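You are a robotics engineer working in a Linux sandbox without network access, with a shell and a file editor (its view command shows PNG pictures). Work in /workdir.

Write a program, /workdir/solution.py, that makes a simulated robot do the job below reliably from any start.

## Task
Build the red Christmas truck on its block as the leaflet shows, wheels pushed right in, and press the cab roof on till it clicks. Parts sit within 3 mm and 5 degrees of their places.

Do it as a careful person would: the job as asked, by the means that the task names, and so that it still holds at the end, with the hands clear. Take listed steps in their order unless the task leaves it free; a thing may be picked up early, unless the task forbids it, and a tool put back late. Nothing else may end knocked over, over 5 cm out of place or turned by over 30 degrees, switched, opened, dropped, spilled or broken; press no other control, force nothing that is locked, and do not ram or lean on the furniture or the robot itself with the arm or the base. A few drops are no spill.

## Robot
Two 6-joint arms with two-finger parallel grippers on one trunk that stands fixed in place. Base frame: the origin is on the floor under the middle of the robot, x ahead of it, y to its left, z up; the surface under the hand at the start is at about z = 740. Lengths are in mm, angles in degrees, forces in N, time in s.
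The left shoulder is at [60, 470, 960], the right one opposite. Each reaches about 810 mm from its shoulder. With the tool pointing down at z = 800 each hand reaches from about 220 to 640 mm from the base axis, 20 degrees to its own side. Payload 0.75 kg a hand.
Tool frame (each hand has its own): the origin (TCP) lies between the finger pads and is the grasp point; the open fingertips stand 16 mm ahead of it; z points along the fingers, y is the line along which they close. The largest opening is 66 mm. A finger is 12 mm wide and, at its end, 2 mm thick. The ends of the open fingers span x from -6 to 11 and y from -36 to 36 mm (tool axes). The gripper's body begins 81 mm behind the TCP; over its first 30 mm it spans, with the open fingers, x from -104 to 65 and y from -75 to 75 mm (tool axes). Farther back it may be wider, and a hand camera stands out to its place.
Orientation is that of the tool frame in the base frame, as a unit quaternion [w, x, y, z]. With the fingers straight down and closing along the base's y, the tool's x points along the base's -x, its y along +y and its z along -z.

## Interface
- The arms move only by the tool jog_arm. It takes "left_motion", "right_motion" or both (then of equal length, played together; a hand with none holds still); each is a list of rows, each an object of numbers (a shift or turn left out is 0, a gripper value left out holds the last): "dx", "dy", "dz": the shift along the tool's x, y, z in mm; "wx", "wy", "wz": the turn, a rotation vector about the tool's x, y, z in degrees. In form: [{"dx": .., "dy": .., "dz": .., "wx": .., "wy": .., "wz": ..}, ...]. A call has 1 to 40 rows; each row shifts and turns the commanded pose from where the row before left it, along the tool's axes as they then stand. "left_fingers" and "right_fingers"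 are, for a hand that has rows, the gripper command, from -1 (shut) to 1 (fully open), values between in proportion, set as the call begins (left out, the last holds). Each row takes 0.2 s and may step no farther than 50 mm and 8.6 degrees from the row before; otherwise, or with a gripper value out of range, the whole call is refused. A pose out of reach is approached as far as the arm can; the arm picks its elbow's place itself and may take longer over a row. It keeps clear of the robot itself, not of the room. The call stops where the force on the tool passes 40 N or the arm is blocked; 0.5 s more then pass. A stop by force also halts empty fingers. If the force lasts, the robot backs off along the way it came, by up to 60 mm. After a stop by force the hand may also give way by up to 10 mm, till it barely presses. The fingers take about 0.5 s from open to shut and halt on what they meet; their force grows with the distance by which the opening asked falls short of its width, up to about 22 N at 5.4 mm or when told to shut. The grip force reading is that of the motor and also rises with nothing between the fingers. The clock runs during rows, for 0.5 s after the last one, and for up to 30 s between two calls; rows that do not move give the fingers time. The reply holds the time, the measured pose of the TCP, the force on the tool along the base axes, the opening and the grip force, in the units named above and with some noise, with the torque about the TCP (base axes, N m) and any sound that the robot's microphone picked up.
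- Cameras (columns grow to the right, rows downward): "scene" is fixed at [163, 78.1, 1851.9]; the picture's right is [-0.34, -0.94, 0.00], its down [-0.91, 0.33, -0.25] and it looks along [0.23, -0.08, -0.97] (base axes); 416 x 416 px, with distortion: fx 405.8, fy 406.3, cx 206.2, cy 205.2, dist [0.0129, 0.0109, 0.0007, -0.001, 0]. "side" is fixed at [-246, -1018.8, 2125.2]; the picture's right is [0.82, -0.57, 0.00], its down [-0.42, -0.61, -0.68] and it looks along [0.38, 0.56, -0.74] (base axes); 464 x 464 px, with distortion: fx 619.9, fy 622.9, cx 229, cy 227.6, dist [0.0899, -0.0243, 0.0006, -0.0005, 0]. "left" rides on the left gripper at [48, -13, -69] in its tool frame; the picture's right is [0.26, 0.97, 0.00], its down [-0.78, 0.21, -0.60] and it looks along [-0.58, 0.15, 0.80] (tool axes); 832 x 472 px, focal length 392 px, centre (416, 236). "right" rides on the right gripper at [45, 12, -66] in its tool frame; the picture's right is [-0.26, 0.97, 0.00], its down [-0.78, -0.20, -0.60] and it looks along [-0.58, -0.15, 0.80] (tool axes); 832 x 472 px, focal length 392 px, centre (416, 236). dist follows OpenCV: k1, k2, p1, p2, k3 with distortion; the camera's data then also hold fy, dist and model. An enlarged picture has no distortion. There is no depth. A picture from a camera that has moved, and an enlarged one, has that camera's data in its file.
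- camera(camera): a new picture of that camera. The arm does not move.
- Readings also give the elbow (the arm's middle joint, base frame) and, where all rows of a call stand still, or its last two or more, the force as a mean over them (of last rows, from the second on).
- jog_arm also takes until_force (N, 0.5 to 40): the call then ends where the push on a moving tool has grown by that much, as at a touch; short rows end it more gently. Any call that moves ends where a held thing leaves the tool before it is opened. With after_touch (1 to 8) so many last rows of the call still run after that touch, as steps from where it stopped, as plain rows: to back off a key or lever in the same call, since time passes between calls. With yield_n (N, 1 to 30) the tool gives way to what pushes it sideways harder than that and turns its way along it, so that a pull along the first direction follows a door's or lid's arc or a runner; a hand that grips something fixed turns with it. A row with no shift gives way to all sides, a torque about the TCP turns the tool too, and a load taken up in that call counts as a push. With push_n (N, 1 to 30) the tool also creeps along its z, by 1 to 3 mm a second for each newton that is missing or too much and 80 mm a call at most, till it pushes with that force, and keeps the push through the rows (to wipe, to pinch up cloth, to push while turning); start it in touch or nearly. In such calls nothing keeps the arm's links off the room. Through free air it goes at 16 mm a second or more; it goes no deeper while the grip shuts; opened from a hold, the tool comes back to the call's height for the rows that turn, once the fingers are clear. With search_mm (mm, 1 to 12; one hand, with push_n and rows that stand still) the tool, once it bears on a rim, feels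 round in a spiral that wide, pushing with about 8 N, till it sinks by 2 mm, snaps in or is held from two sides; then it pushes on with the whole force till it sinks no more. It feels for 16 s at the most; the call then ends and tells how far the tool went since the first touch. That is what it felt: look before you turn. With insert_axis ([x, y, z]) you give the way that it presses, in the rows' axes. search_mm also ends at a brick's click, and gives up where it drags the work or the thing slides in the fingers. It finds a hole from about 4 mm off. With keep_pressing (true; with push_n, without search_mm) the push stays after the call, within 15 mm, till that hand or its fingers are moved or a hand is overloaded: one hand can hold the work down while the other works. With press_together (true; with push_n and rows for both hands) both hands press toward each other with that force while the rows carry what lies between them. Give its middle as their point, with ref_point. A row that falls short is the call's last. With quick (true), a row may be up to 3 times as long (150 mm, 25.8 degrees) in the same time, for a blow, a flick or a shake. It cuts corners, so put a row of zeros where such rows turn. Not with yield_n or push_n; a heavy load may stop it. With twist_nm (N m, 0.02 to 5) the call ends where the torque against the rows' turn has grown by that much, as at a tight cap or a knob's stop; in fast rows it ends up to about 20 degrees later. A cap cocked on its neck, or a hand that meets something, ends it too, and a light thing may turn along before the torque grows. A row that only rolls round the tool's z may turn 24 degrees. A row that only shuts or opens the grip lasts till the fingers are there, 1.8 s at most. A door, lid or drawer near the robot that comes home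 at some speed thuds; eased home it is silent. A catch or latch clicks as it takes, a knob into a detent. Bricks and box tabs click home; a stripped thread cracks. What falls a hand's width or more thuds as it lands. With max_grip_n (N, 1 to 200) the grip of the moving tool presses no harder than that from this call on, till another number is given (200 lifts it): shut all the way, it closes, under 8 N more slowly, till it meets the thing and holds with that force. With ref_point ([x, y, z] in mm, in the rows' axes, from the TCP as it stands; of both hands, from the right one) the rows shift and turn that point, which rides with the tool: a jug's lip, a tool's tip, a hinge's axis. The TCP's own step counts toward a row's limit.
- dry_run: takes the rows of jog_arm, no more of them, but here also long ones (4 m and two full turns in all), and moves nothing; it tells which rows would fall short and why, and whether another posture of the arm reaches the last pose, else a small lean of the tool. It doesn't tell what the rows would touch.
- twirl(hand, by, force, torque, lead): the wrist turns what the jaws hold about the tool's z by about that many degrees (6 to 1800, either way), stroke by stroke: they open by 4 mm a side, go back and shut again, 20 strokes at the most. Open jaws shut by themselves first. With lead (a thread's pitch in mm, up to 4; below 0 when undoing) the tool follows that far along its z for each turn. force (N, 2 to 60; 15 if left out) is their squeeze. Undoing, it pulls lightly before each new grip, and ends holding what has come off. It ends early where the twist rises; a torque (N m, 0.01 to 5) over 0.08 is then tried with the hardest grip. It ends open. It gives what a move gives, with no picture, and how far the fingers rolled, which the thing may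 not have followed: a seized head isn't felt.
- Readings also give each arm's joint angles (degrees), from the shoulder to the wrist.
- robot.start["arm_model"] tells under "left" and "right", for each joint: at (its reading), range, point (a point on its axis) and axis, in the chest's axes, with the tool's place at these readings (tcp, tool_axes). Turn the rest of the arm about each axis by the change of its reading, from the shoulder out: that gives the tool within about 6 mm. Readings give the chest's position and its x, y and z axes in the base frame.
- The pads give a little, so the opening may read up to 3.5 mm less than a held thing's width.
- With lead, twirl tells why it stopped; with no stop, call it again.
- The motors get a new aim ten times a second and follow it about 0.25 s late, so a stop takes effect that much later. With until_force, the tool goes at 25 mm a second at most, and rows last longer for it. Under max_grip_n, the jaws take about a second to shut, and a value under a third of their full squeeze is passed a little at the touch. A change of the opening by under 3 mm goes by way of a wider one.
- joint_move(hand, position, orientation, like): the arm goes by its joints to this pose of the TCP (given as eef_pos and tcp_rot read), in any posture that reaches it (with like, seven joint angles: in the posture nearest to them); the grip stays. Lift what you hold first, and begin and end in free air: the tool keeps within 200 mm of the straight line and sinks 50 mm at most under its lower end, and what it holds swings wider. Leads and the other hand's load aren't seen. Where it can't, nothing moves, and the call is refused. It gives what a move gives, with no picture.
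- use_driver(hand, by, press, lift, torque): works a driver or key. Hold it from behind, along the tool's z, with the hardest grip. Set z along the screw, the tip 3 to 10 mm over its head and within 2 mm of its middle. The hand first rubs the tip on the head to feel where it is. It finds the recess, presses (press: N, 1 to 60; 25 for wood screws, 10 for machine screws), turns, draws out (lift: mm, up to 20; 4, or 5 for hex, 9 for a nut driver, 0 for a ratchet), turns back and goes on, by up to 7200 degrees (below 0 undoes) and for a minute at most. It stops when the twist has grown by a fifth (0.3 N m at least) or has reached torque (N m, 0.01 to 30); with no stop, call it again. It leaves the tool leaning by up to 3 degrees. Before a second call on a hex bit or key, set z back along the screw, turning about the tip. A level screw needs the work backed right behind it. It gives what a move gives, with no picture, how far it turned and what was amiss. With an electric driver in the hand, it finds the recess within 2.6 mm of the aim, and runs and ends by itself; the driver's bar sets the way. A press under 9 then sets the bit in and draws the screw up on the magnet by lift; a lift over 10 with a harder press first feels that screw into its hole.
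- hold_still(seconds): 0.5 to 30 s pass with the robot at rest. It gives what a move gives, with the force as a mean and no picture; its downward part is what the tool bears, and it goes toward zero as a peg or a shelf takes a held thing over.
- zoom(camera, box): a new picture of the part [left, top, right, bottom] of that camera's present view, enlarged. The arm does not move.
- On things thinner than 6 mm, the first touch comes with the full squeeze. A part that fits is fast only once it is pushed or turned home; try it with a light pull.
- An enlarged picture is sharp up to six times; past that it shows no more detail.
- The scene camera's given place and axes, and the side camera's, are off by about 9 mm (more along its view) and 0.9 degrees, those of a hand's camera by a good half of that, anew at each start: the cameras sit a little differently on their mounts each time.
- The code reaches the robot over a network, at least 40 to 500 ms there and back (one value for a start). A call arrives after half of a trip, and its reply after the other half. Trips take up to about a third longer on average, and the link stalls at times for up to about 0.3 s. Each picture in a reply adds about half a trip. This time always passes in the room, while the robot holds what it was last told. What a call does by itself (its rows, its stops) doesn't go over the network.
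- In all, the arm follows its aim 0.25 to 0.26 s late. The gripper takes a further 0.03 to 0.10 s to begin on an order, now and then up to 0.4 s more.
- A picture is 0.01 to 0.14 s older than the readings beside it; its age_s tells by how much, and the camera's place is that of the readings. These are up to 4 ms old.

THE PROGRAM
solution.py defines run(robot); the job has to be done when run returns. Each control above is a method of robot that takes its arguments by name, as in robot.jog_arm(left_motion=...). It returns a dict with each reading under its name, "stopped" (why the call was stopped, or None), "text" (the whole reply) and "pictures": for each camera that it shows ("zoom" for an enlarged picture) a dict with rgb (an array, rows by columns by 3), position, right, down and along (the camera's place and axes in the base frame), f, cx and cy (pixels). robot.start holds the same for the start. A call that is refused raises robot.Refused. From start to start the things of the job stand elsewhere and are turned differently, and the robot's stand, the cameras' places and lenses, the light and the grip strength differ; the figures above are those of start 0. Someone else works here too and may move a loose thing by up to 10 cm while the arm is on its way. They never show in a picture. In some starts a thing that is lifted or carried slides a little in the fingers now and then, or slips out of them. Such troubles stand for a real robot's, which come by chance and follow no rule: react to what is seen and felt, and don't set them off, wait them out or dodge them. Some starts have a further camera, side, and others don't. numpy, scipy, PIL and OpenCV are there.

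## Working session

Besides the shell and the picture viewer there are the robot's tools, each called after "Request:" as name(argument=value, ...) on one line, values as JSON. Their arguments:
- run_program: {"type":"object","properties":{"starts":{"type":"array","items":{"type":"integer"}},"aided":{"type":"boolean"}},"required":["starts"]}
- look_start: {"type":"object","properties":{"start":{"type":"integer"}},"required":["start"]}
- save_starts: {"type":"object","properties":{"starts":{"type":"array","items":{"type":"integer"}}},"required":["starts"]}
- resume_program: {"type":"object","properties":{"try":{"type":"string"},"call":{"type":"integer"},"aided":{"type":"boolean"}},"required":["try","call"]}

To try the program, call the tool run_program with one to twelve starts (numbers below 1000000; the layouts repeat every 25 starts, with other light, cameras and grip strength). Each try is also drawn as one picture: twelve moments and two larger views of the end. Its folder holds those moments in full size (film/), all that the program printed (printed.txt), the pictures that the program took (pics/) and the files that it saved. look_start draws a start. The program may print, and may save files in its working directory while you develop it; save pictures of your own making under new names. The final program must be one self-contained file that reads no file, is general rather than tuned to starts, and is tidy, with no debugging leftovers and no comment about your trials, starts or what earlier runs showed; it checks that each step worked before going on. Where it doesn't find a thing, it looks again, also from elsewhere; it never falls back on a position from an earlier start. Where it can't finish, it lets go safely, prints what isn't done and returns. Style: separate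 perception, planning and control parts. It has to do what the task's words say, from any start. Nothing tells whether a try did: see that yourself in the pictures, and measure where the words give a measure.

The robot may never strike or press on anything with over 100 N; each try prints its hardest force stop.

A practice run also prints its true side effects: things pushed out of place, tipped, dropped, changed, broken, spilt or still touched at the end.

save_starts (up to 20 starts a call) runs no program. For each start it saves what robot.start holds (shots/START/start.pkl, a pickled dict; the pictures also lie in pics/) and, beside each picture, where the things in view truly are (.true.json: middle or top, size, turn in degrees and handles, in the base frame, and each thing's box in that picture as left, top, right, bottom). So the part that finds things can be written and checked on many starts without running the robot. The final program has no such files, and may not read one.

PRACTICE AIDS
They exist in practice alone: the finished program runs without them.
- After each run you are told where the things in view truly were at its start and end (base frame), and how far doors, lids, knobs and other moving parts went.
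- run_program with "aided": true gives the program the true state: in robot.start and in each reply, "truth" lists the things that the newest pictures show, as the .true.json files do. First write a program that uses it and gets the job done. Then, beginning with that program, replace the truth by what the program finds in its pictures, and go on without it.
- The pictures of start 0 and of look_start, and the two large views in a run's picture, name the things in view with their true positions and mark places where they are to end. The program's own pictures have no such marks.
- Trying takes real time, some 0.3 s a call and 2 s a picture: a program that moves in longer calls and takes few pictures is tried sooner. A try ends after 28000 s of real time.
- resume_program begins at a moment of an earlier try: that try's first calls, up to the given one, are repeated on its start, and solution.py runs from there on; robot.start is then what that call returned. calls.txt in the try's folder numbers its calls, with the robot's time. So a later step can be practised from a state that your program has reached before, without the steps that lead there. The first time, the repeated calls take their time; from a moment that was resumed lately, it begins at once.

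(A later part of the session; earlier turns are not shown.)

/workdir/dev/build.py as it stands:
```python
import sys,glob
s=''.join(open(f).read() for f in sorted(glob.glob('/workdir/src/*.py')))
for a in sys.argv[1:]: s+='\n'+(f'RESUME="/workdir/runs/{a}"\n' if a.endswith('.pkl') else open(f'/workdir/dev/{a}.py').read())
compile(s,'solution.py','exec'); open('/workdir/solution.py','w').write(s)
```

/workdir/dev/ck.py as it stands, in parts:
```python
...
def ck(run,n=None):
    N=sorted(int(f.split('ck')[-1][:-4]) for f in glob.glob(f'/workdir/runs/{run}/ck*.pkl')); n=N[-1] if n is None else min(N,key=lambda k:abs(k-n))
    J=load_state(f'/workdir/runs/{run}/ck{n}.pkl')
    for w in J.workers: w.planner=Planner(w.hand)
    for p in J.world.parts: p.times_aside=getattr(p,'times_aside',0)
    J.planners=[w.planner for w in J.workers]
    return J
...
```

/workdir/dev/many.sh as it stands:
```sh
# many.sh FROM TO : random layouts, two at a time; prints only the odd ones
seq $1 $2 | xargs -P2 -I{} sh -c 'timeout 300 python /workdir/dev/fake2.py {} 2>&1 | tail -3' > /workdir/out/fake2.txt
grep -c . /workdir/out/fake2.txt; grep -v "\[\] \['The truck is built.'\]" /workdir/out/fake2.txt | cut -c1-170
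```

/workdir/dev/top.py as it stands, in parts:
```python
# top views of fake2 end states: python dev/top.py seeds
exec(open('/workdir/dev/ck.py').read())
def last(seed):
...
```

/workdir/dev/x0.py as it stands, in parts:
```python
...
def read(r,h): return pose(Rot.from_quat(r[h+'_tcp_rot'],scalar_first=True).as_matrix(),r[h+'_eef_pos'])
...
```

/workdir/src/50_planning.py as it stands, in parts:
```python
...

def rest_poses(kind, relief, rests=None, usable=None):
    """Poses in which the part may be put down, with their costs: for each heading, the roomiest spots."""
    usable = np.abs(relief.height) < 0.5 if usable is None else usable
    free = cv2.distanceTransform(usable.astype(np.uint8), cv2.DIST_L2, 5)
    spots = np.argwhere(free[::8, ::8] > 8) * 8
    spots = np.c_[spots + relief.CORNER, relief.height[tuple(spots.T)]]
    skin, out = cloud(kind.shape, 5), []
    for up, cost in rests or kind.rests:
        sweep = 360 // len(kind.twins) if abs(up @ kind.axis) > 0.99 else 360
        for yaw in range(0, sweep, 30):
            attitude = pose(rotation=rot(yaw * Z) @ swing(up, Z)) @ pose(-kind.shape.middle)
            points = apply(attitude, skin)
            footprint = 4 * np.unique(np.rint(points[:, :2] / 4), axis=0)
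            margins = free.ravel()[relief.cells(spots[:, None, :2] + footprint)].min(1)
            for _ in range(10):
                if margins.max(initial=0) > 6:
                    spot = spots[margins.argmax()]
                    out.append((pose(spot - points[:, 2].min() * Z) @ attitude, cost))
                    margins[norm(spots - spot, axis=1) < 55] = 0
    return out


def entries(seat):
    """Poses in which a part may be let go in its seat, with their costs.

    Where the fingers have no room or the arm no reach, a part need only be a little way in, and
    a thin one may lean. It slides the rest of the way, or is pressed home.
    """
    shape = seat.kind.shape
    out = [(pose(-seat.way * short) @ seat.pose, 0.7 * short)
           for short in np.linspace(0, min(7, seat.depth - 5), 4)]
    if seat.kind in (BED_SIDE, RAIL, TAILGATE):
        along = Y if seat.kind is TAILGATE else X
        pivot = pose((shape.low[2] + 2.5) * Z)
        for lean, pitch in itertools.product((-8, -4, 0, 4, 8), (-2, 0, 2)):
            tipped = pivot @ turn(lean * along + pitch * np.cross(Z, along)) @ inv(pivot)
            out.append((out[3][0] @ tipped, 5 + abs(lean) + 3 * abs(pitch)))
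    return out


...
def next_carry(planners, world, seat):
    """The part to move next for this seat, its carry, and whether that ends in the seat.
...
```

```bash
cd /workdir; cat src/65_skills.py src/70_job.py; grep -v "\[\] \['The truck is built.'\]" out/fake2.txt | cut -c1-200
```

```text
class Worker:
    """What one arm can do, guided by its camera: take, put down, fit and press."""

    TRIALS = ((0, 0), (0, 0), (1, 0), (-1, 0), (0, 1), (0, -1), (2, 0), (-2, 0), (0, 2), (0, -2))
    TIP = PAD + 3 * Z

    def __init__(self, robot, world, eyes, hand):
        self.world, self.eyes, self.hand = world, eyes, hand
        self.arm, self.planner = Arm(robot, world, hand), Planner(hand)
        self.partner, self.is_parked, self.is_helping = None, False, False

    def relief(self, *but):
        return Relief([body for body in self.world.things if body not in (*but, self.hand.held)])

    def _relief_with_partner(self):
        """The other arm is given a wide berth."""
        others = [] if self.partner.is_parked else self.partner.hand.bodies
        return Relief([body for body in self.world.things if body is not self.hand.held]
                      + [Body(body.name, body.shape, pose((x, y, 20)) @ body.pose)
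                         for body in others for x in (-15, 15) for y in (-15, 15)])

    def _travel(self, goal, opening=None):
        """Goes to a pose by a clear way. The fingers don't move till they have room."""
        hand, relief = self.hand, self._relief_with_partner()
        for _ in range(3):
            route = self.planner.route(relief, self.arm.postures(goal), max(hand.opening, opening or 0))
            if opening is not None and abs(opening - hand.opening) > 1:
                roomy = np.argmax(np.min([self.planner.room(relief, hand.model.forward(route), between)
                                          for between in np.linspace(hand.opening, opening, 4)], 0) >= 8)
                if roomy:
                    self.arm.travel(route[:roomy + 1])
                    route = np.vstack([route[roomy:], route[-1]])
            self.arm.travel(route, opening)
            if self.arm.miss() < Arm.FAR_OFF:
                return
        raise Mishap(f"the {hand.side} arm fell short of its goal")

    def go(self, goal, opening=None):
        self.partner.park()
        self.is_parked = False
        self._travel(goal, opening)

    def park(self):
        """Waits beside the bench, out of the way and out of the scene camera's view."""
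        if not self.is_parked:
            sign = self.hand.sign
            self._travel(pose(self.hand.model.shoulder + (270, 150 * sign, 40), rot(29 * sign * Z) @ rot(180 * Y)))
            self.is_parked, self.is_helping = True, False

    def aim(self, target, wish):
        """Points the camera at a spot from about this direction. Tells whether the arm could."""
        if not self.is_helping:
            self.partner.park()
        hand, relief = self.hand, self._relief_with_partner()
        eye, sight = hand.camera.local[:3, 3], hand.camera.local[:3, :3] @ unit((0, -0.2, 1))
        for distance in VIEW_DISTANCE + 25 * self.is_helping + np.array([0, 30, 60, 90]):
            goal = self.planner.pointing(relief, eye + distance * sight, target, sight, wish, WIDEST)
            if goal is not None and self.planner.room(relief, [goal], WIDEST, hand.held)[0] >= 12:
                self.is_parked = False
                self._travel(goal, None if hand.held else WIDEST)
                return True
        return False

    def view(self, target, wish, subject):
        """Looks at a spot. Tells whether the subject showed."""
        return self.aim(target, wish) and self.eyes.look(self.hand, subject)

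    def watch(self, shift=0.4, lean=1.0):
        """Measures how the held part sits, with the other hand's camera first if it is near.

        Tells whether it showed.
        """
        part, seen = self.hand.held, False
        if self.hand.opening < 2:
            raise Mishap(f"the {part.name} has slipped out of the fingers")
        part.loosen_in_grip(shift, lean)
        for worker in (self.partner, self):
            if not worker.is_parked:
                seen |= self.eyes.look(worker.hand, None if seen else part)
        return seen

    def lend_an_eye(self, part):
        """Comes to look at the part in the other hand, whose own camera may see it only edge-on."""
        screens, used = self.world.things + self.partner.hand.bodies, []
        part.loosen_in_grip(1, 3)
        for _ in range(2):
            used.append(clearest_sight(part, screens, self.hand.model.shoulder, used))
            self.is_helping = True
            seen = self.view(part.middle, used[-1], part)
            self.is_helping = not self.is_parked
            if seen:
                return True
        return False

    def pick(self, part, carry):
        hand, arm = self.hand, self.arm
        grip, opening = carry.pick_grip, min(carry.width + PICK_PLAY, WIDEST)
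        planned, relief = part.pose @ grip, self.relief(part)
        self.planner.failed_picks.append(planned)
        way = self.planner.way_out(relief, planned, opening, part)
        if self.planner.room(relief, [pose(STAND_OFF * way) @ planned], opening)[0] < 0:
            raise Mishap(f"there is no room to come at the {part.name}")
        self.go(pose(STAND_OFF * way) @ planned, opening)
        for distance, step in ((18, 10), (0, 6)):
            part.loosen(0.7, 0.5, 0.5, 0.7)
            if not self.eyes.look(hand, part):
                self.world.forget(part)
                raise Mishap(f"the {part.name} is no longer where it was")
            moved, turned = gap(planned, part.pose @ grip)
            if moved > 6 or turned > 7:
                raise Mishap(f"the {part.name} lies otherwise than it seemed")
            arm.line(pose(distance * way) @ part.pose @ grip, step, free=distance > 0, exact=True)
        part.loosen(2, 1, 3, 4)
        if 1.2 < arm.miss() < 8:
            arm.line(part.pose @ grip, free=False, exact=True)
        if arm.miss() > 5:
            raise Mishap(f"the fingers met something on the way to the {part.name}")
        arm.grip()
        if not max(2, carry.width - 6) < hand.opening < carry.width + 6:
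            raise Mishap(f"the fingers missed the {part.name}")
        rise = 30 * Z
        for seat in self.world.seats:
            if seat.kind is part.kind and seat.holds(part.pose):
                self.world.jostle_truck()
                rise = -seat.way * (seat.depth + 6)
        part.attach(hand.tool)
        part.settle_in_grip(carry.square_grip)
        hand.held = part
        arm.line(pose(rise) @ hand.tool.pose, 6)
        self.watch(1.5, 6)
        self.planner.failed_picks.pop()

    def back_away(self, body):
        hand = self.hand
        way = self.planner.way_out(self.relief(body), hand.tool.pose, hand.opening, body)
        self.arm.line(pose(STAND_OFF * way) @ hand.tool.pose, 8)

    def let_go(self, part, play=RELEASE_PLAY):
        self.hand.held = None
        self.arm.set_fingers(self.hand.opening + play)
        self.back_away(part)

    def put_down(self, wish=None):
        """Sets the held part down on the board, in the wished pose if the grip allows it."""
        part, relief = self.hand.held, self.relief()
        goal = self.planner.rest_goal(relief, wish)
        if goal is None:
            raise Mishap(f"there is no way to put the {part.name} down")
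        self.go(pose(20 * Z) @ goal @ inv(part.local))
        self.watch()
        self.arm.line(pose(5 * Z) @ goal @ inv(part.local), 6)
        self.arm.creep(pose(-0.7 * Z) @ goal @ inv(part.local))
        part.attach(None)
        self.let_go(part, PICK_PLAY)
        part.loosen(1.5, 1, 2, 2)
        if not self.eyes.look(self.hand, part) or max(gap(goal, part.pose)) > 12:
            self.world.forget(part)

    def fit(self, seat):
        """Puts the held part into its seat and lets go of it."""
        arm, world, part = self.arm, self.world, self.hand.held
        arm.heard_click = self.partner.arm.heard_click = False
        trials = enumerate(self.TRIALS)
        if not any(self._insert(seat, trials) for _ in range(4)):
            raise Mishap(f"the {part.name} won't go into its place")
        if part.kind in PRESS_FORCES:
            arm.push(PRESS_FORCES[part.kind] * seat.way, part.local[:3, 3])
        else:
            arm.relax()
        self.partner.park()
        world.seat_part(seat, part)
        self.let_go(part)
        world.jostle_truck()
        seat.expect_sliding()

    def _insert(self, seat, trials):
        """Brings the held part over its seat, lines it up by sight and slides it in.

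        Tells whether it went in. If it shifts in the fingers first, its way in must be chosen anew.
        """
        hand, arm, world, part = self.hand, self.arm, self.world, self.hand.held
        relief = self.relief()
        entry = self.planner.best_goal(relief, entries(seat))
        if entry is None:
            raise Mishap(f"the {part.name} is held so that it won't go in")
        inside = seat.depth - seat.misfit(entry)[0]
        entry, as_held = inv(seat.pose) @ entry, part.local
        across = [X, np.cross(seat.way, X)]

        def tool_at(depth, aside=(0, 0)):
            shift = (depth - inside) * seat.way + np.dot(aside, across)
            return pose(shift) @ seat.pose @ entry @ inv(part.local)

        hover, is_near = 2.5 if seat.kind is WHEEL else 4, False
        for trial, aside in trials:
            if world.chassis.doubt > (2.5 if is_near else 1.5):
                self.view(world.chassis.middle, -Z, world.chassis)
                is_near = False
            needs_eye, seen = seat.kind in (GRILLE, TAILGATE, RAIL, TREE), True
            if not is_near:
                self.go(pose(self.planner.way_in(relief, tool_at(-hover), 55 * needs_eye)) @ tool_at(-hover))
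                seen = self.watch()
            if self.partner.is_parked and (trial > 1 or needs_eye or not seen):
                seen |= self.partner.lend_an_eye(part)
            if not seen:
                raise Mishap(f"the {part.name} isn't seen in the fingers")
            if max(gap(as_held, part.local)) > 8:
                return False
            if not is_near:
                above = pose(self.planner.way_in(relief, tool_at(-hover))) @ tool_at(-hover, aside)
                arm.line(above, exact=True)
                is_near = arm.creep(tool_at(-hover, aside), lag=6)
                if not is_near:
                    arm.line(above, 6)
                    world.jostle_truck(0.4)
                    continue
            self.watch(0.2, 0.5)
            if max(gap(as_held, part.local)) > 8:
                return False
            arm.land(tool_at(-hover, aside), seat.way, apply(part.local, part.kind.guides))
            if self._slide_in(tool_at(0, aside), seat, seat.depth if part.kind in PRESS_FORCES else inside):
                world.jostle_truck()
                self.watch(0.8, 2)
                proud, beside, _ = seat.misfit(part.pose)
                if proud < seat.depth - 3 and beside < 4:
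                    return True
            else:
                world.jostle_truck(0.4)
                part.loosen_in_grip(0.4, 1)
            proud = seat.misfit(part.pose)[0]
            arm.line(pose(-seat.way * max(seat.depth + hover - proud, hover)) @ hand.tool.pose, 5)
        return False

    def _slide_in(self, mouth, seat, wanted):
        """Feels for the seat with the held part, and slides it in so deep. Tells whether it entered."""
        foot = self.hand.held.local[:3, 3]
        for probe in (4, 6.5):
            self.arm.creep(pose(probe * seat.way) @ mouth, lag=8, exact=True)
            if (apply(self.hand.tool.pose, foot) - apply(mouth, foot)) @ seat.way > 2.8:
                if wanted + 1.5 > probe:
                    self.arm.creep(pose((wanted + 1.5) * seat.way) @ mouth, exact=True)
                return True
        return False

    def _touch(self, point, way, beyond):
        """Sets the tips of the shut fingers against a point. Returns the pose from which they came."""
        start = self.planner.pointing(self.relief(), self.TIP, point - 7 * way, Z, unit(way - 1.3 * Z), 0)
        if start is None:
            raise Mishap("there is no room for the fingertips")
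        self.go(pose(15 * Z - 5 * way) @ start, 0)
        self.eyes.look(self.hand)
        self.arm.line(start, 6, exact=True)
        self.arm.creep(pose((7 + beyond) * way) @ start)
        return start

    def press(self, seat):
        """Presses a part home with the tips of the shut fingers."""
        part = seat.part
        start = self._touch(apply(part.pose, part.kind.button), seat.way, 2 + seat.misfit(part.pose)[0])
        self.arm.push(PRESS_FORCES.get(part.kind, 5) * seat.way, self.TIP)
        self.arm.line(start, 4)
        self.world.jostle_truck()
        seat.expect_sliding()

    def board_grip(self):
        """The best grip on the wheel chocks of this arm's side, or None if all are hemmed in."""
        tools, _, costs = map(np.array, zip(*pinches(CHOCKS * (1, self.hand.sign, 1), X, CHOCK_WIDTH,
                                                     (-20, -10, 0, 10, 20), SKEWS)))
        best = self.planner.best_of(self.relief(), tools, CHOCK_WIDTH + PICK_PLAY, costs)
        return None if best is None else tools[best]

    def hold_board(self):
        hand, grip = self.hand, self.board_grip()
        if grip is None:
            raise Mishap("there is no room to take hold of the board")
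        self.is_parked, self.is_helping = False, not self.partner.is_parked
        for height in (50, 20):
            self._travel(pose(height * Z) @ grip, CHOCK_WIDTH + PICK_PLAY)
            self.eyes.look(hand)
        self.arm.line(pose(10 * Z) @ grip, 4, exact=True)
        self.arm.line(grip, 4, free=False, exact=True)
        self.arm.grip()
        if abs(hand.opening - CHOCK_WIDTH) > 3.5:
            raise Mishap("the fingers missed the board's chock")

    def release_board(self):
        self.arm.relax()
        self.arm.set_fingers(CHOCK_WIDTH + PICK_PLAY)
        self.arm.line(pose(30 * Z) @ self.hand.tool.pose, 8)

    def recover(self):
        """After a mishap: puts down what is still held, or else opens and backs away."""
        hand = self.hand
        if self.is_parked or self.is_helping:
            return self.park()
        self.world.jostle_truck()
        for _ in range(3):
            if hand.held and hand.opening > 2:
                try:
                    self.arm.line(pose(8 * Z) @ hand.tool.pose)
                    self.watch(1.5, 6)
                    return self.put_down()
                except Mishap as mishap:
                    print(f"Then {mishap}.")
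        pads = apply(hand.tool.pose, PAD)
        nearest = min([self.world.chassis, *self.world.parts],
                      key=lambda body: body.shape.distance(apply(inv(body.pose), pads[None]))[0])
        if hand.held:
            self.world.forget(hand.held)
            hand.held = None
        if self.arm.is_shut:
            self.arm.set_fingers(hand.opening + PICK_PLAY)
        if pads[2] < TALLEST_LOOSE + DECK:
            self.back_away(nearest)


# ======================================================================================
# The job
# ======================================================================================

class Job:
    """Fills the seats in the order of the leaflet, and checks each by sight before going on."""

    STEPS_PER_SEAT = 14
    EASY_REACH, DRAG_FORCE = 362, 5

    def __init__(self, robot):
        self.robot, self.troubles = robot, (Mishap, robot.Refused, np.linalg.LinAlgError)
        self.world = World(robot.start)
        self.eyes = Eyes(robot, self.world)
        self.surveyor = Surveyor(robot, self.world)
        self.workers = left, right = [Worker(robot, self.world, self.eyes, hand) for hand in self.world.hands]
        left.partner, right.partner = right, left
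        self.planners = [left.planner, right.planner]
        self.draws = 0

    def get_ready(self):
        """Finds the board and the parts, and from the hands' first pictures where the hands truly are."""
        world, start = self.world, self.robot.start
        world.place_robot(pose(-500 * X - BOARD_HEIGHT * Z))
        self.park()
        if not self.surveyor.find_board():
            raise Mishap("the board isn't found")
        for worker in self.workers:
            hand = worker.hand
            hand.take(start)
            self.eyes.look(hand, reply=start)
            hand.take(worker.arm.reply)

    @property
    def helper_first(self):
        return sorted(self.workers, key=lambda worker: not worker.is_helping)

    def park(self):
        for worker in self.helper_first:
            worker.park()

    def survey(self):
        self.park()
        self.surveyor.survey()

    def worker_near(self, spot):
        return min(self.workers, key=lambda worker: norm(worker.hand.model.shoulder - spot))

    def inspect(self, part):
        """Takes a close look at a part whose pose is in doubt."""
        worker, views = self.worker_near(part.middle), []
        part.is_doubtful = False
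        for _ in range(2):
            used = [unit(part.middle - view.camera.pose[:3, 3]) for view in views]
            if worker.aim(part.middle, clearest_sight(part, self.world.things, worker.hand.model.shoulder, used)):
                self.eyes.look(worker.hand)
                views.append(self.eyes.last_view)
        if views and not reconsider(self.world, part, views):
            self.world.forget(part)

    def locate(self, kind):
        """Makes sure of the loose parts of a kind. What the scene camera misses, the hands look for."""
        world = self.world
        if world.needs_survey:
            self.survey()
        for spot in [None] + [(x, y, 70) for y in (130, 330, -130, -330) for x in (-100, 130)]:
            if spot and self.worker_near(spot).aim(spot, -Z):
                self.eyes.look(self.worker_near(spot).hand)
                Finder(world, self.eyes.last_view).find(kind)
            for part in world.loose:
                if part.kind is kind and part.is_doubtful:
                    self.inspect(part)
            if any(part.kind is kind for part in world.loose):
                return

    def worker_for(self, seat):
        """The arm at work, unless the other one is much nearer to this seat."""
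        return min(self.workers, key=lambda worker: 120 * worker.is_parked + norm(
            worker.hand.model.shoulder - seat.pose[:3, 3] * (1, 5 if seat.kind is WHEEL else 1, 1)))

    def sight(self, seat):
        """Looks at the part in a seat, from several sides if need be. Tells whether it showed."""
        worker = self.worker_for(seat)
        target, shoulder = apply(seat.pose, seat.kind.shape.middle), worker.hand.model.shoulder
        inward = unit(-target * (1, 6 if seat.kind is WHEEL else 2, 0))
        if seat.kind is TREE or seat.rejections:
            inward = 2 * unit((target - shoulder) * (1, 1, 0))
        ways = [unit(slant * inward - Z) for slant in (0.5, 0.1)]
        for _ in range(2):
            ways.append(clearest_sight(seat.part, self.world.things, shoulder, ways))
        return any(worker.view(target, way, seat.part) for way in ways)

    def check(self, seat):
        """Judges a seated part; presses it if it stands proud, and disowns it if it sits wrong."""
        part, worker = seat.part, self.worker_for(seat)
        if not self.sight(seat):
            self.world.forget(part)
            raise Mishap(f"the {seat.name} isn't seen in its place")
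        proud, beside, turned = seat.misfit(part.pose)
        is_tight = part.kind in PRESS_FORCES
        is_home = proud < (0.9 if is_tight else 1.7) + 0.3 * seat.presses
        if part.kind is ROOF and seat.presses < 2:
            seat.has_clicked |= any(worker.arm.heard_click for worker in self.workers)
            is_home = seat.has_clicked and proud < 2
        is_snug = is_home and beside < 2.2 and turned < 3.5
        if not is_snug and part.kind.button and seat.presses < 3 and seat.holds(part.pose):
            seat.presses += 1
            worker.press(seat)
        elif proud < 2.7 and beside < 2.8 and turned < 4.6:
            seat.is_done = True
        else:
            seat.rejections += 1
            self.world.unseat(part)
            raise Mishap(f"the {seat.name} doesn't sit right")

    def take(self, part, carry, seat=None):
        """Picks a part up, after a look at the truck if the arm or the seat needs one."""
        world = self.world
        worker = self.workers[world.hands.index(carry.hand)]
        if not carry.hand.mount_checks:
            worker.view((-60, 150 * carry.hand.sign, 0), -Z, None)
        if carry.hand.mount_checks < 2 or (seat and world.chassis.doubt > 0.6):
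            worker.view((seat or world.chassis).pose[:3, 3] * (1, 0, 1), -Z, world.chassis)
        worker.pick(part, carry)
        return worker

    def move_something(self, seat):
        """Makes the next carry towards filling a seat."""
        world = self.world
        if seat not in world.seats[:2]:
            self.bring_tail_within_reach()
        self.locate(seat.kind)
        candidates = [part for part in world.loose if part.kind is seat.kind]
        for part in candidates:
            if seat.holds(part.pose) and seat.rejections < 2:
                return world.seat_part(seat, part)
        step = next_carry(self.planners, world, seat)
        if step is None:
            world.needs_survey = True
            for part in candidates:
                part.is_doubtful = True
            raise Mishap(f"no {seat.kind.name} can be brought to its place")
        part, carry, is_last = step
        if part.is_doubtful:
            self.inspect(part)
        elif is_last:
            seat.rejections = 0
            self.take(part, carry, seat).fit(seat)
        else:
            part.times_aside += 1
            self.take(part, carry).put_down(carry.goal)

    def slide_board(self, shift):
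        """Slides the board over the table with both hands."""
        world = self.world
        self.park()
        try:
            for worker in self.workers:
                worker.hold_board()
            before = np.mean([hand.tool.pose[:3, 3] for hand in world.hands], 0)
            try:
                drag([worker.arm for worker in self.workers], shift, self.DRAG_FORCE * unit(shift) - Z)
            finally:
                after = np.mean([hand.tool.pose[:3, 3] for hand in world.hands], 0)
                world.shift_bench(pose((before - after) * (1, 1, 0)))
                world.needs_survey = True
        finally:
            for worker in self.workers:
                if not worker.is_parked:
                    worker.release_board()
        self.survey()

    def clear_board_ends(self):
        """Moves the parts that would fall off the board or be pushed by it when it is drawn nearer."""
        world, (length, width, _) = self.world, self.world.board.shape.high

        def is_at_risk(part):
            x, y, _ = part.middle
            is_on_top = apply(part.pose, part.shape.corners)[:, 2].min() > -4
            return (x < -length and abs(y) < width + part.shape.radius) or (x > length - 20 and is_on_top)

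        for part in filter(is_at_risk, world.loose):
            if part.is_doubtful:
                self.inspect(part)
        for part in filter(is_at_risk, world.loose):
            for carry in plan_aside(self.planners, world.things, part, [np.zeros(3)])[1][:part.times_aside < 2]:
                part.times_aside += 1
                self.take(part, carry).put_down(carry.goal)

    def bring_tail_within_reach(self):
        """The arms hardly reach the tail, so a distant board is drawn nearer for a while."""
        if self.world.needs_survey:
            self.survey()
        while self.draws < 6:
            excess = -np.mean([hand.model.shoulder[0] for hand in self.world.hands]) - self.EASY_REACH
            if excess < 25 or any(worker.board_grip() is None for worker in self.workers):
                return
            self.clear_board_ends()
            self.draws += 1
            self.slide_board(-excess * X)

    def put_board_back(self):
        if self.world.needs_survey:
            self.survey()
        way_back = self.world.bench.pose[:3, 3] * (1, 1, 0)
        if norm(way_back) > 15:
            self.slide_board(way_back)

    def attempt(self, step, subject):
        """Runs a step, and clears up if it goes wrong. Tells whether it went well."""
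        try:
            step()
            return True
        except self.troubles as mishap:
            print(f"At {subject}: {mishap}.")
            self.recover()
            return False

    def fill(self, seat):
        for _ in range(self.STEPS_PER_SEAT):
            step = self.check if seat.part else self.move_something
            self.attempt(lambda: step(seat), f"the {seat.name}")
            if seat.is_done:
                return True
        return False

    def check_again(self):
        """Later work may have loosened what was fitted earlier."""
        for seat in sorted(self.world.seats, key=lambda seat: seat.pose[1, 3] > 20):
            if seat.kind is not CAB:
                seat.is_done, seat.presses = False, 0
                self.fill(seat)

    def recover(self):
        for worker in self.helper_first:
            try:
                worker.recover()
            except self.troubles as mishap:
                print(f"Then {mishap}.")

    def build(self):
        seats = self.world.seats
        if any(self.attempt(self.get_ready, "the start") for _ in range(3)):
            if all(self.fill(seat) for seat in seats):
                self.check_again()
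            for _ in range(3):
                self.attempt(self.put_board_back, "the board")
            any(self.attempt(self.park, "the end") for _ in range(3))
        missing = [seat.name for seat in seats if not seat.is_done]
        print(f"Not done: {', '.join(missing)}." if missing else "The truck is built.")


def run(robot):
    Job(robot).build()
319 27s 16 [('right bed side', '53')] ['The truck is built.']
327 45s 19 [('right bed side', '48')] ['The truck is built.']
```

```bash
cd /workdir; free -m; cat /sys/fs/cgroup/memory.max 2>/dev/null; cat dev/ck.py; ls runs/037_start170/ | grep ck | tr '\n' ' '; grep -n "carry\|put_down" runs/037_start170/log.txt | tail -20 | cut -c1-220
```

```text
               total        used        free      shared  buff/cache   available
Mem:            3984         601        2975          13         689        3383
Swap:              0           0           0
# exec this, then J=ck('025_start27', n or None for last)
import os,sys,glob
os.makedirs('/tmp/ck_start0',exist_ok=True); os.chdir('/tmp/ck_start0')
exec(compile(''.join(open(f).read() for f in sorted(glob.glob('/workdir/src/*.py')))+'\n'+open('/workdir/dev/hook.py').read(),'all.py','exec'))
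def ck(run,n=None):
    N=sorted(int(f.split('ck')[-1][:-4]) for f in glob.glob(f'/workdir/runs/{run}/ck*.pkl')); n=N[-1] if n is None else min(N,key=lambda k:abs(k-n))
    J=load_state(f'/workdir/runs/{run}/ck{n}.pkl')
    for w in J.workers: w.planner=Planner(w.hand)
    for p in J.world.parts: p.times_aside=getattr(p,'times_aside',0)
    J.planners=[w.planner for w in J.workers]
    return J
class Refused(Exception): pass
L005_pick.jpg L006_pick.jpg L014_pick.jpg L015_pick.jpg L019_pick.jpg L020_pick.jpg L030_pick.jpg L031_pick.jpg L035_pick.jpg L036_pick.jpg L046_pick.jpg L047_pick.jpg L053_pick.jpg L054_pick.jpg L061_pick.jpg L062_pick.jpg L068_pick.jpg L069_pick.jpg L075_pick.jpg L076_pick.jpg L082_pick.jpg L083_pick.jpg L092_pick.jpg L093_pick.jpg L097_pick.jpg L098_pick.jpg L105_pick.jpg L106_pick.jpg L112_pick.jpg L113_pick.jpg L128_pick.jpg L129_pick.jpg L140_pick.jpg L141_pick.jpg L145_pick.jpg L146_pick.jpg L163_pick.jpg L164_pick.jpg L173_pick.jpg L174_pick.jpg L178_pick.jpg L179_pick.jpg L183_pick.jpg L184_pick.jpg L193_pick.jpg L194_pick.jpg L198_pick.jpg L199_pick.jpg L203_pick.jpg L204_pick.jpg L217_pick.jpg L218_pick.jpg ck16.pkl ck205.pkl ck242.pkl ck269.pkl ck296.pkl ck323.pkl ck356.pkl ck373.pkl ck403.pkl ck430.pkl ck477.pkl ck48.pkl ck521.pkl ck540.pkl ck572.pkl ck600.pkl ck634.pkl ck651.pkl ck684.pkl ck69.pkl ck702.pkl ck719.pkl ck760.pkl ck98.pkl 32: 152.1  L18 put_down b0.74 t0.3 c0.00/0.4 True 0.68/0.9 [-0.1 -0. -1.9 0.3 -0.4 -0.3]
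60: 268.7  L34 put_down b0.84 t0.2 c0.00/0.4 True 0.72/1.5 [ 0.1 -0.2 -1. -0. 0. 0.1]
67: 310.6  L39 put_down b0.81 t0.3 c0.64/0.4 True 0.76/5.9 [ 8. -17.6 18.1 -6.4 2.6 -1. ]
191: 799.6  L96 put_down b0.78 t0.6 c0.69/0.4 True 0.75/0.6 [ 0. 0.1 -0.5 0. 0.4 0.1]
287:1198.2  L144 put_down b0.76 t0.2 c0.00/0.6 True 0.69/1.5 [-0.6 2.1 -0.1 0.3 1. -0.5]
321:1351.4  L167 put_down b0.78 t0.3 c0.63/0.5 True 0.56/2.3 [-9.7 -7.2 15.8 -3.8 -2.9 14.5]
335:1423.8  L177 put_down b0.76 t0.5 c0.69/0.5 True 0.72/0.9 [ 0.1 1.7 -0.4 2.4 -0.1 1.3]
344:1462.3  L182 put_down b0.77 t0.7 c0.45/0.4 True 0.75/0.6 [ 0.1 0.1 -0.6 -0.1 -0.2 0.1]
372:1579.9  L197 put_down b0.81 t0.4 c0.00/0.4 True 0.58/0.7 [ 0.3 0.2 0.2 0.1 -0.2 -0.1]
381:1613.5  L202 put_down b0.68 t0.5 c0.56/0.4 True 0.68/0.6 [ 0.1 -0.1 -0. 0.4 0.3 -0. ]
```

```bash
cd /workdir; cat > /tmp/t1.py <<'EOF'
exec(open('/workdir/dev/ck.py').read())
import inspect
src=open('/workdir/src/50_planning.py').read()
a=src.index('def rest_poses'); b=src.index('def entries')
orig=src[a:b]
for n in (16,48,69,323,521,600,634,651,684):
    J=ck('037_start170',n); w=J.world
    seat=next(s for s in w.seats if not s.is_done and not s.part)
    for label,code in (('old',orig),('new',orig.replace("@ attitude, cost))","@ attitude, cost + max(24 - margins.max(), 0) / 5))"))):
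        exec(code)
        r=next_carry(J.planners,w,seat)
        if r is None: print(n,seat.name,None); continue
        part,c,last=r
        print(n,seat.name,label,part.name,np.round(part.middle),c.hand.side,np.round(c.goal[:3,3]),np.round(c.goal[2,:3],1),round(float(c.cost),1),last)
EOF
python /tmp/t1.py
```

```text
16 front left wheel old wheel [-135.  125.   21.] left [-82.  45.  27.] [0. 0. 1.] 6.3 True
16 front left wheel new wheel [-135.  125.   21.] left [-82.  45.  27.] [0. 0. 1.] 6.3 True
48 front right wheel old bed side [-11. -70.  17.] right [  37. -240.    0.] [-0.  0.  1.] 8.5 False
48 front right wheel new bed side [-11. -70.  17.] right [  37. -240.    0.] [-0.  0.  1.] 11.1 False
69 front right wheel old wheel [ -55. -125.   22.] right [-81. -47.  27.] [0. 0. 1.] 3.9 True
69 front right wheel new wheel [ -55. -125.   22.] right [-81. -47.  27.] [0. 0. 1.] 3.9 True
323 grille old grille [-25. 245.  24.] left [-121.   -0.   29.] [0. 0. 1.] 11.5 True
323 grille new grille [-25. 245.  24.] left [-121.   -0.   29.] [0. 0. 1.] 11.5 True
521 front tree old tree [ 317. -289.    8.] right [ -49. -263.   23.] [ 1.   0.  -0.1] 39.1 False
521 front tree new tree [ 317. -289.    8.] right [ -49. -263.   23.] [ 1.   0.  -0.1] 39.1 False
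600 left stake rail old stake rail [ 40. 142.   6.] left [-115.  215.    6.] [0. 1. 0.] 19.4 False
600 left stake rail new stake rail [ 40. 142.   6.] left [-115.  215.    6.] [0. 1. 0.] 19.4 False
634 left stake rail old stake rail [-106.  220.    7.] left [ 70. 108.  12.] [-0.  0.  1.] 17.0 False
634 left stake rail new stake rail [-106.  220.    7.] left [ 70. 108.  12.] [-0.  0.  1.] 17.0 False
651 left stake rail old stake rail [ 70. 109.  22.] left [73. 34. 68.] [-0.  0.  1.] 0.2 True
651 left stake rail new stake rail [ 70. 109.  22.] left [73. 34. 68.] [-0.  0.  1.] 0.2 True
684 right stake rail old stake rail [-100.  -78.    7.] right [ -97. -233.    6.] [0. 1. 0.] 31.9 False
684 right stake rail new stake rail [-100.  -78.    7.] right [ -97. -233.    6.] [0. 1. 0.] 31.9 False
```

```bash
cd /workdir; sed -i 's/for n in (16,48,69,323,521,600,634,651,684)/for n in (572,540)/' /tmp/t1.py; python /tmp/t1.py; sed -n 305,325p runs/037_start170/log.txt | cut -c1-200
```

```text
572 left stake rail old stake rail [  57. -218.   22.] right [-106.  -84.   12.] [-0.  0.  1.] 5.1 False
572 left stake rail new stake rail [  57. -218.   22.] right [-82. -92.  12.] [-0.  0.  1.] 5.6 False
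540 front tree old tree [ -72. -219.   18.] left [47. -1. 27.] [0. 0. 1.] 8.5 True
540 front tree new tree [ -72. -219.   18.] left [47. -1. 27.] [0. 0. 1.] 8.5 True
1275.4  L154 view b0.83 t0.2 c0.42/0.5 True 0.69/1.7 [ 0.5 0.2 0.3 0.1 -0.1 -0.1]
1275.4  misfit check front tree [0.5 0.4 0.1]
1275.4 CK 572
1286.2  L155 inspect b0.74 t0.1 c0.54/0.5 
1290.8  L156 inspect b0.76 t0.2 c0.55/0.5 
1290.8 INSPECT L158 3s stake rail [ 57. -218. 22.] up[-0. -0. 1.] 0.63 -> stake rail [ 57. -218. 22.] up[-0. -0. 1.] 0.61
1304.0  L159 inspect b0.78 t0.2 c0.61/0.4 
1307.9  L160 inspect b0.80 t0.5 c0.63/0.4 
1307.9 INSPECT L162 4s stake rail [ 41. 142. 6.] up[-0. -1. -0.] 0.81 -> stake rail [ 40. 142. 6.] up[-0. -1. 0.] 0.76
1307.9 == left stake rail 2.9s stake rail [ 57. -218. 22.] cost 5 r w6 tilt0 gaze37 skew0 spare27 at[26. 0. 24.]
1326.5  L163 pick b0.71 t0.7 c0.36/1.2 True 0.77/1.0 [ 0.2 0.4 -0.5 0.5 -0.2 -0.1]
1329.1  L164 pick b0.71 t0.6 c0.42/0.9 True 0.73/0.8 [ 0.3 -0.2 -0.3 -0.2 -0. -0. ]
1336.7  grip 5.1 [-0.8 1.2 0.8]
1339.1  L165 watch b0.71 t0.5 c0.00/0.9 True 0.73/1.8 [ 1.3 -2.4 -2.2 -3.4 -0.7 0.5]
1343.7  L166 watch b0.79 t0.4 c0.39/0.9 True 0.78/1.5 [ 2.4 -0.1 -2.9 0.5 -1.2 -0.1]
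1347.7  creep True [-0.9 0.6 1.9]
1351.4  L167 put_down b0.78 t0.3 c0.63/0.5 True 0.56/2.3 [-9.7 -7.2 15.8 -3.8 -2.9 14.5]
1351.4 CK 600
1359.0 BENCH [0.4 0.2 0. ] [0. 0. 0.1] [45.2 1.9 0. ]
1359.0 SURVEY L168 2s lost [] new ['stake rail? [-100. -73. 27.] up[-0.1 -0.3 -1. ] 0.60'] lacks []
1371.7  L169 inspect b0.73 t0.6 c0.60/0.4 
```

```bash
cd /workdir; pkill -f many.sh; pkill xargs; pkill -f fake2; grep -c . out/fake2.txt; grep -v "\[\] \['The truck is built.'\]" out/fake2.txt | cut -c1-200; python dev/build.py hook truthsurvey; python dev/fake.py 9 2>&1 | tail -2; python dev/build.py hook; wc -l solution.py; mkdir -p bak/039; cp src/*.py bak/039/
```

```text
63
319 27s 16 [('right bed side', '53')] ['The truck is built.']
327 45s 19 [('right bed side', '48')] ['The truck is built.']
357 49s 17 [('right bed side', '45')] ['The truck is built.']
1486.3 END cpu 29 MB 194

3206 solution.py
```

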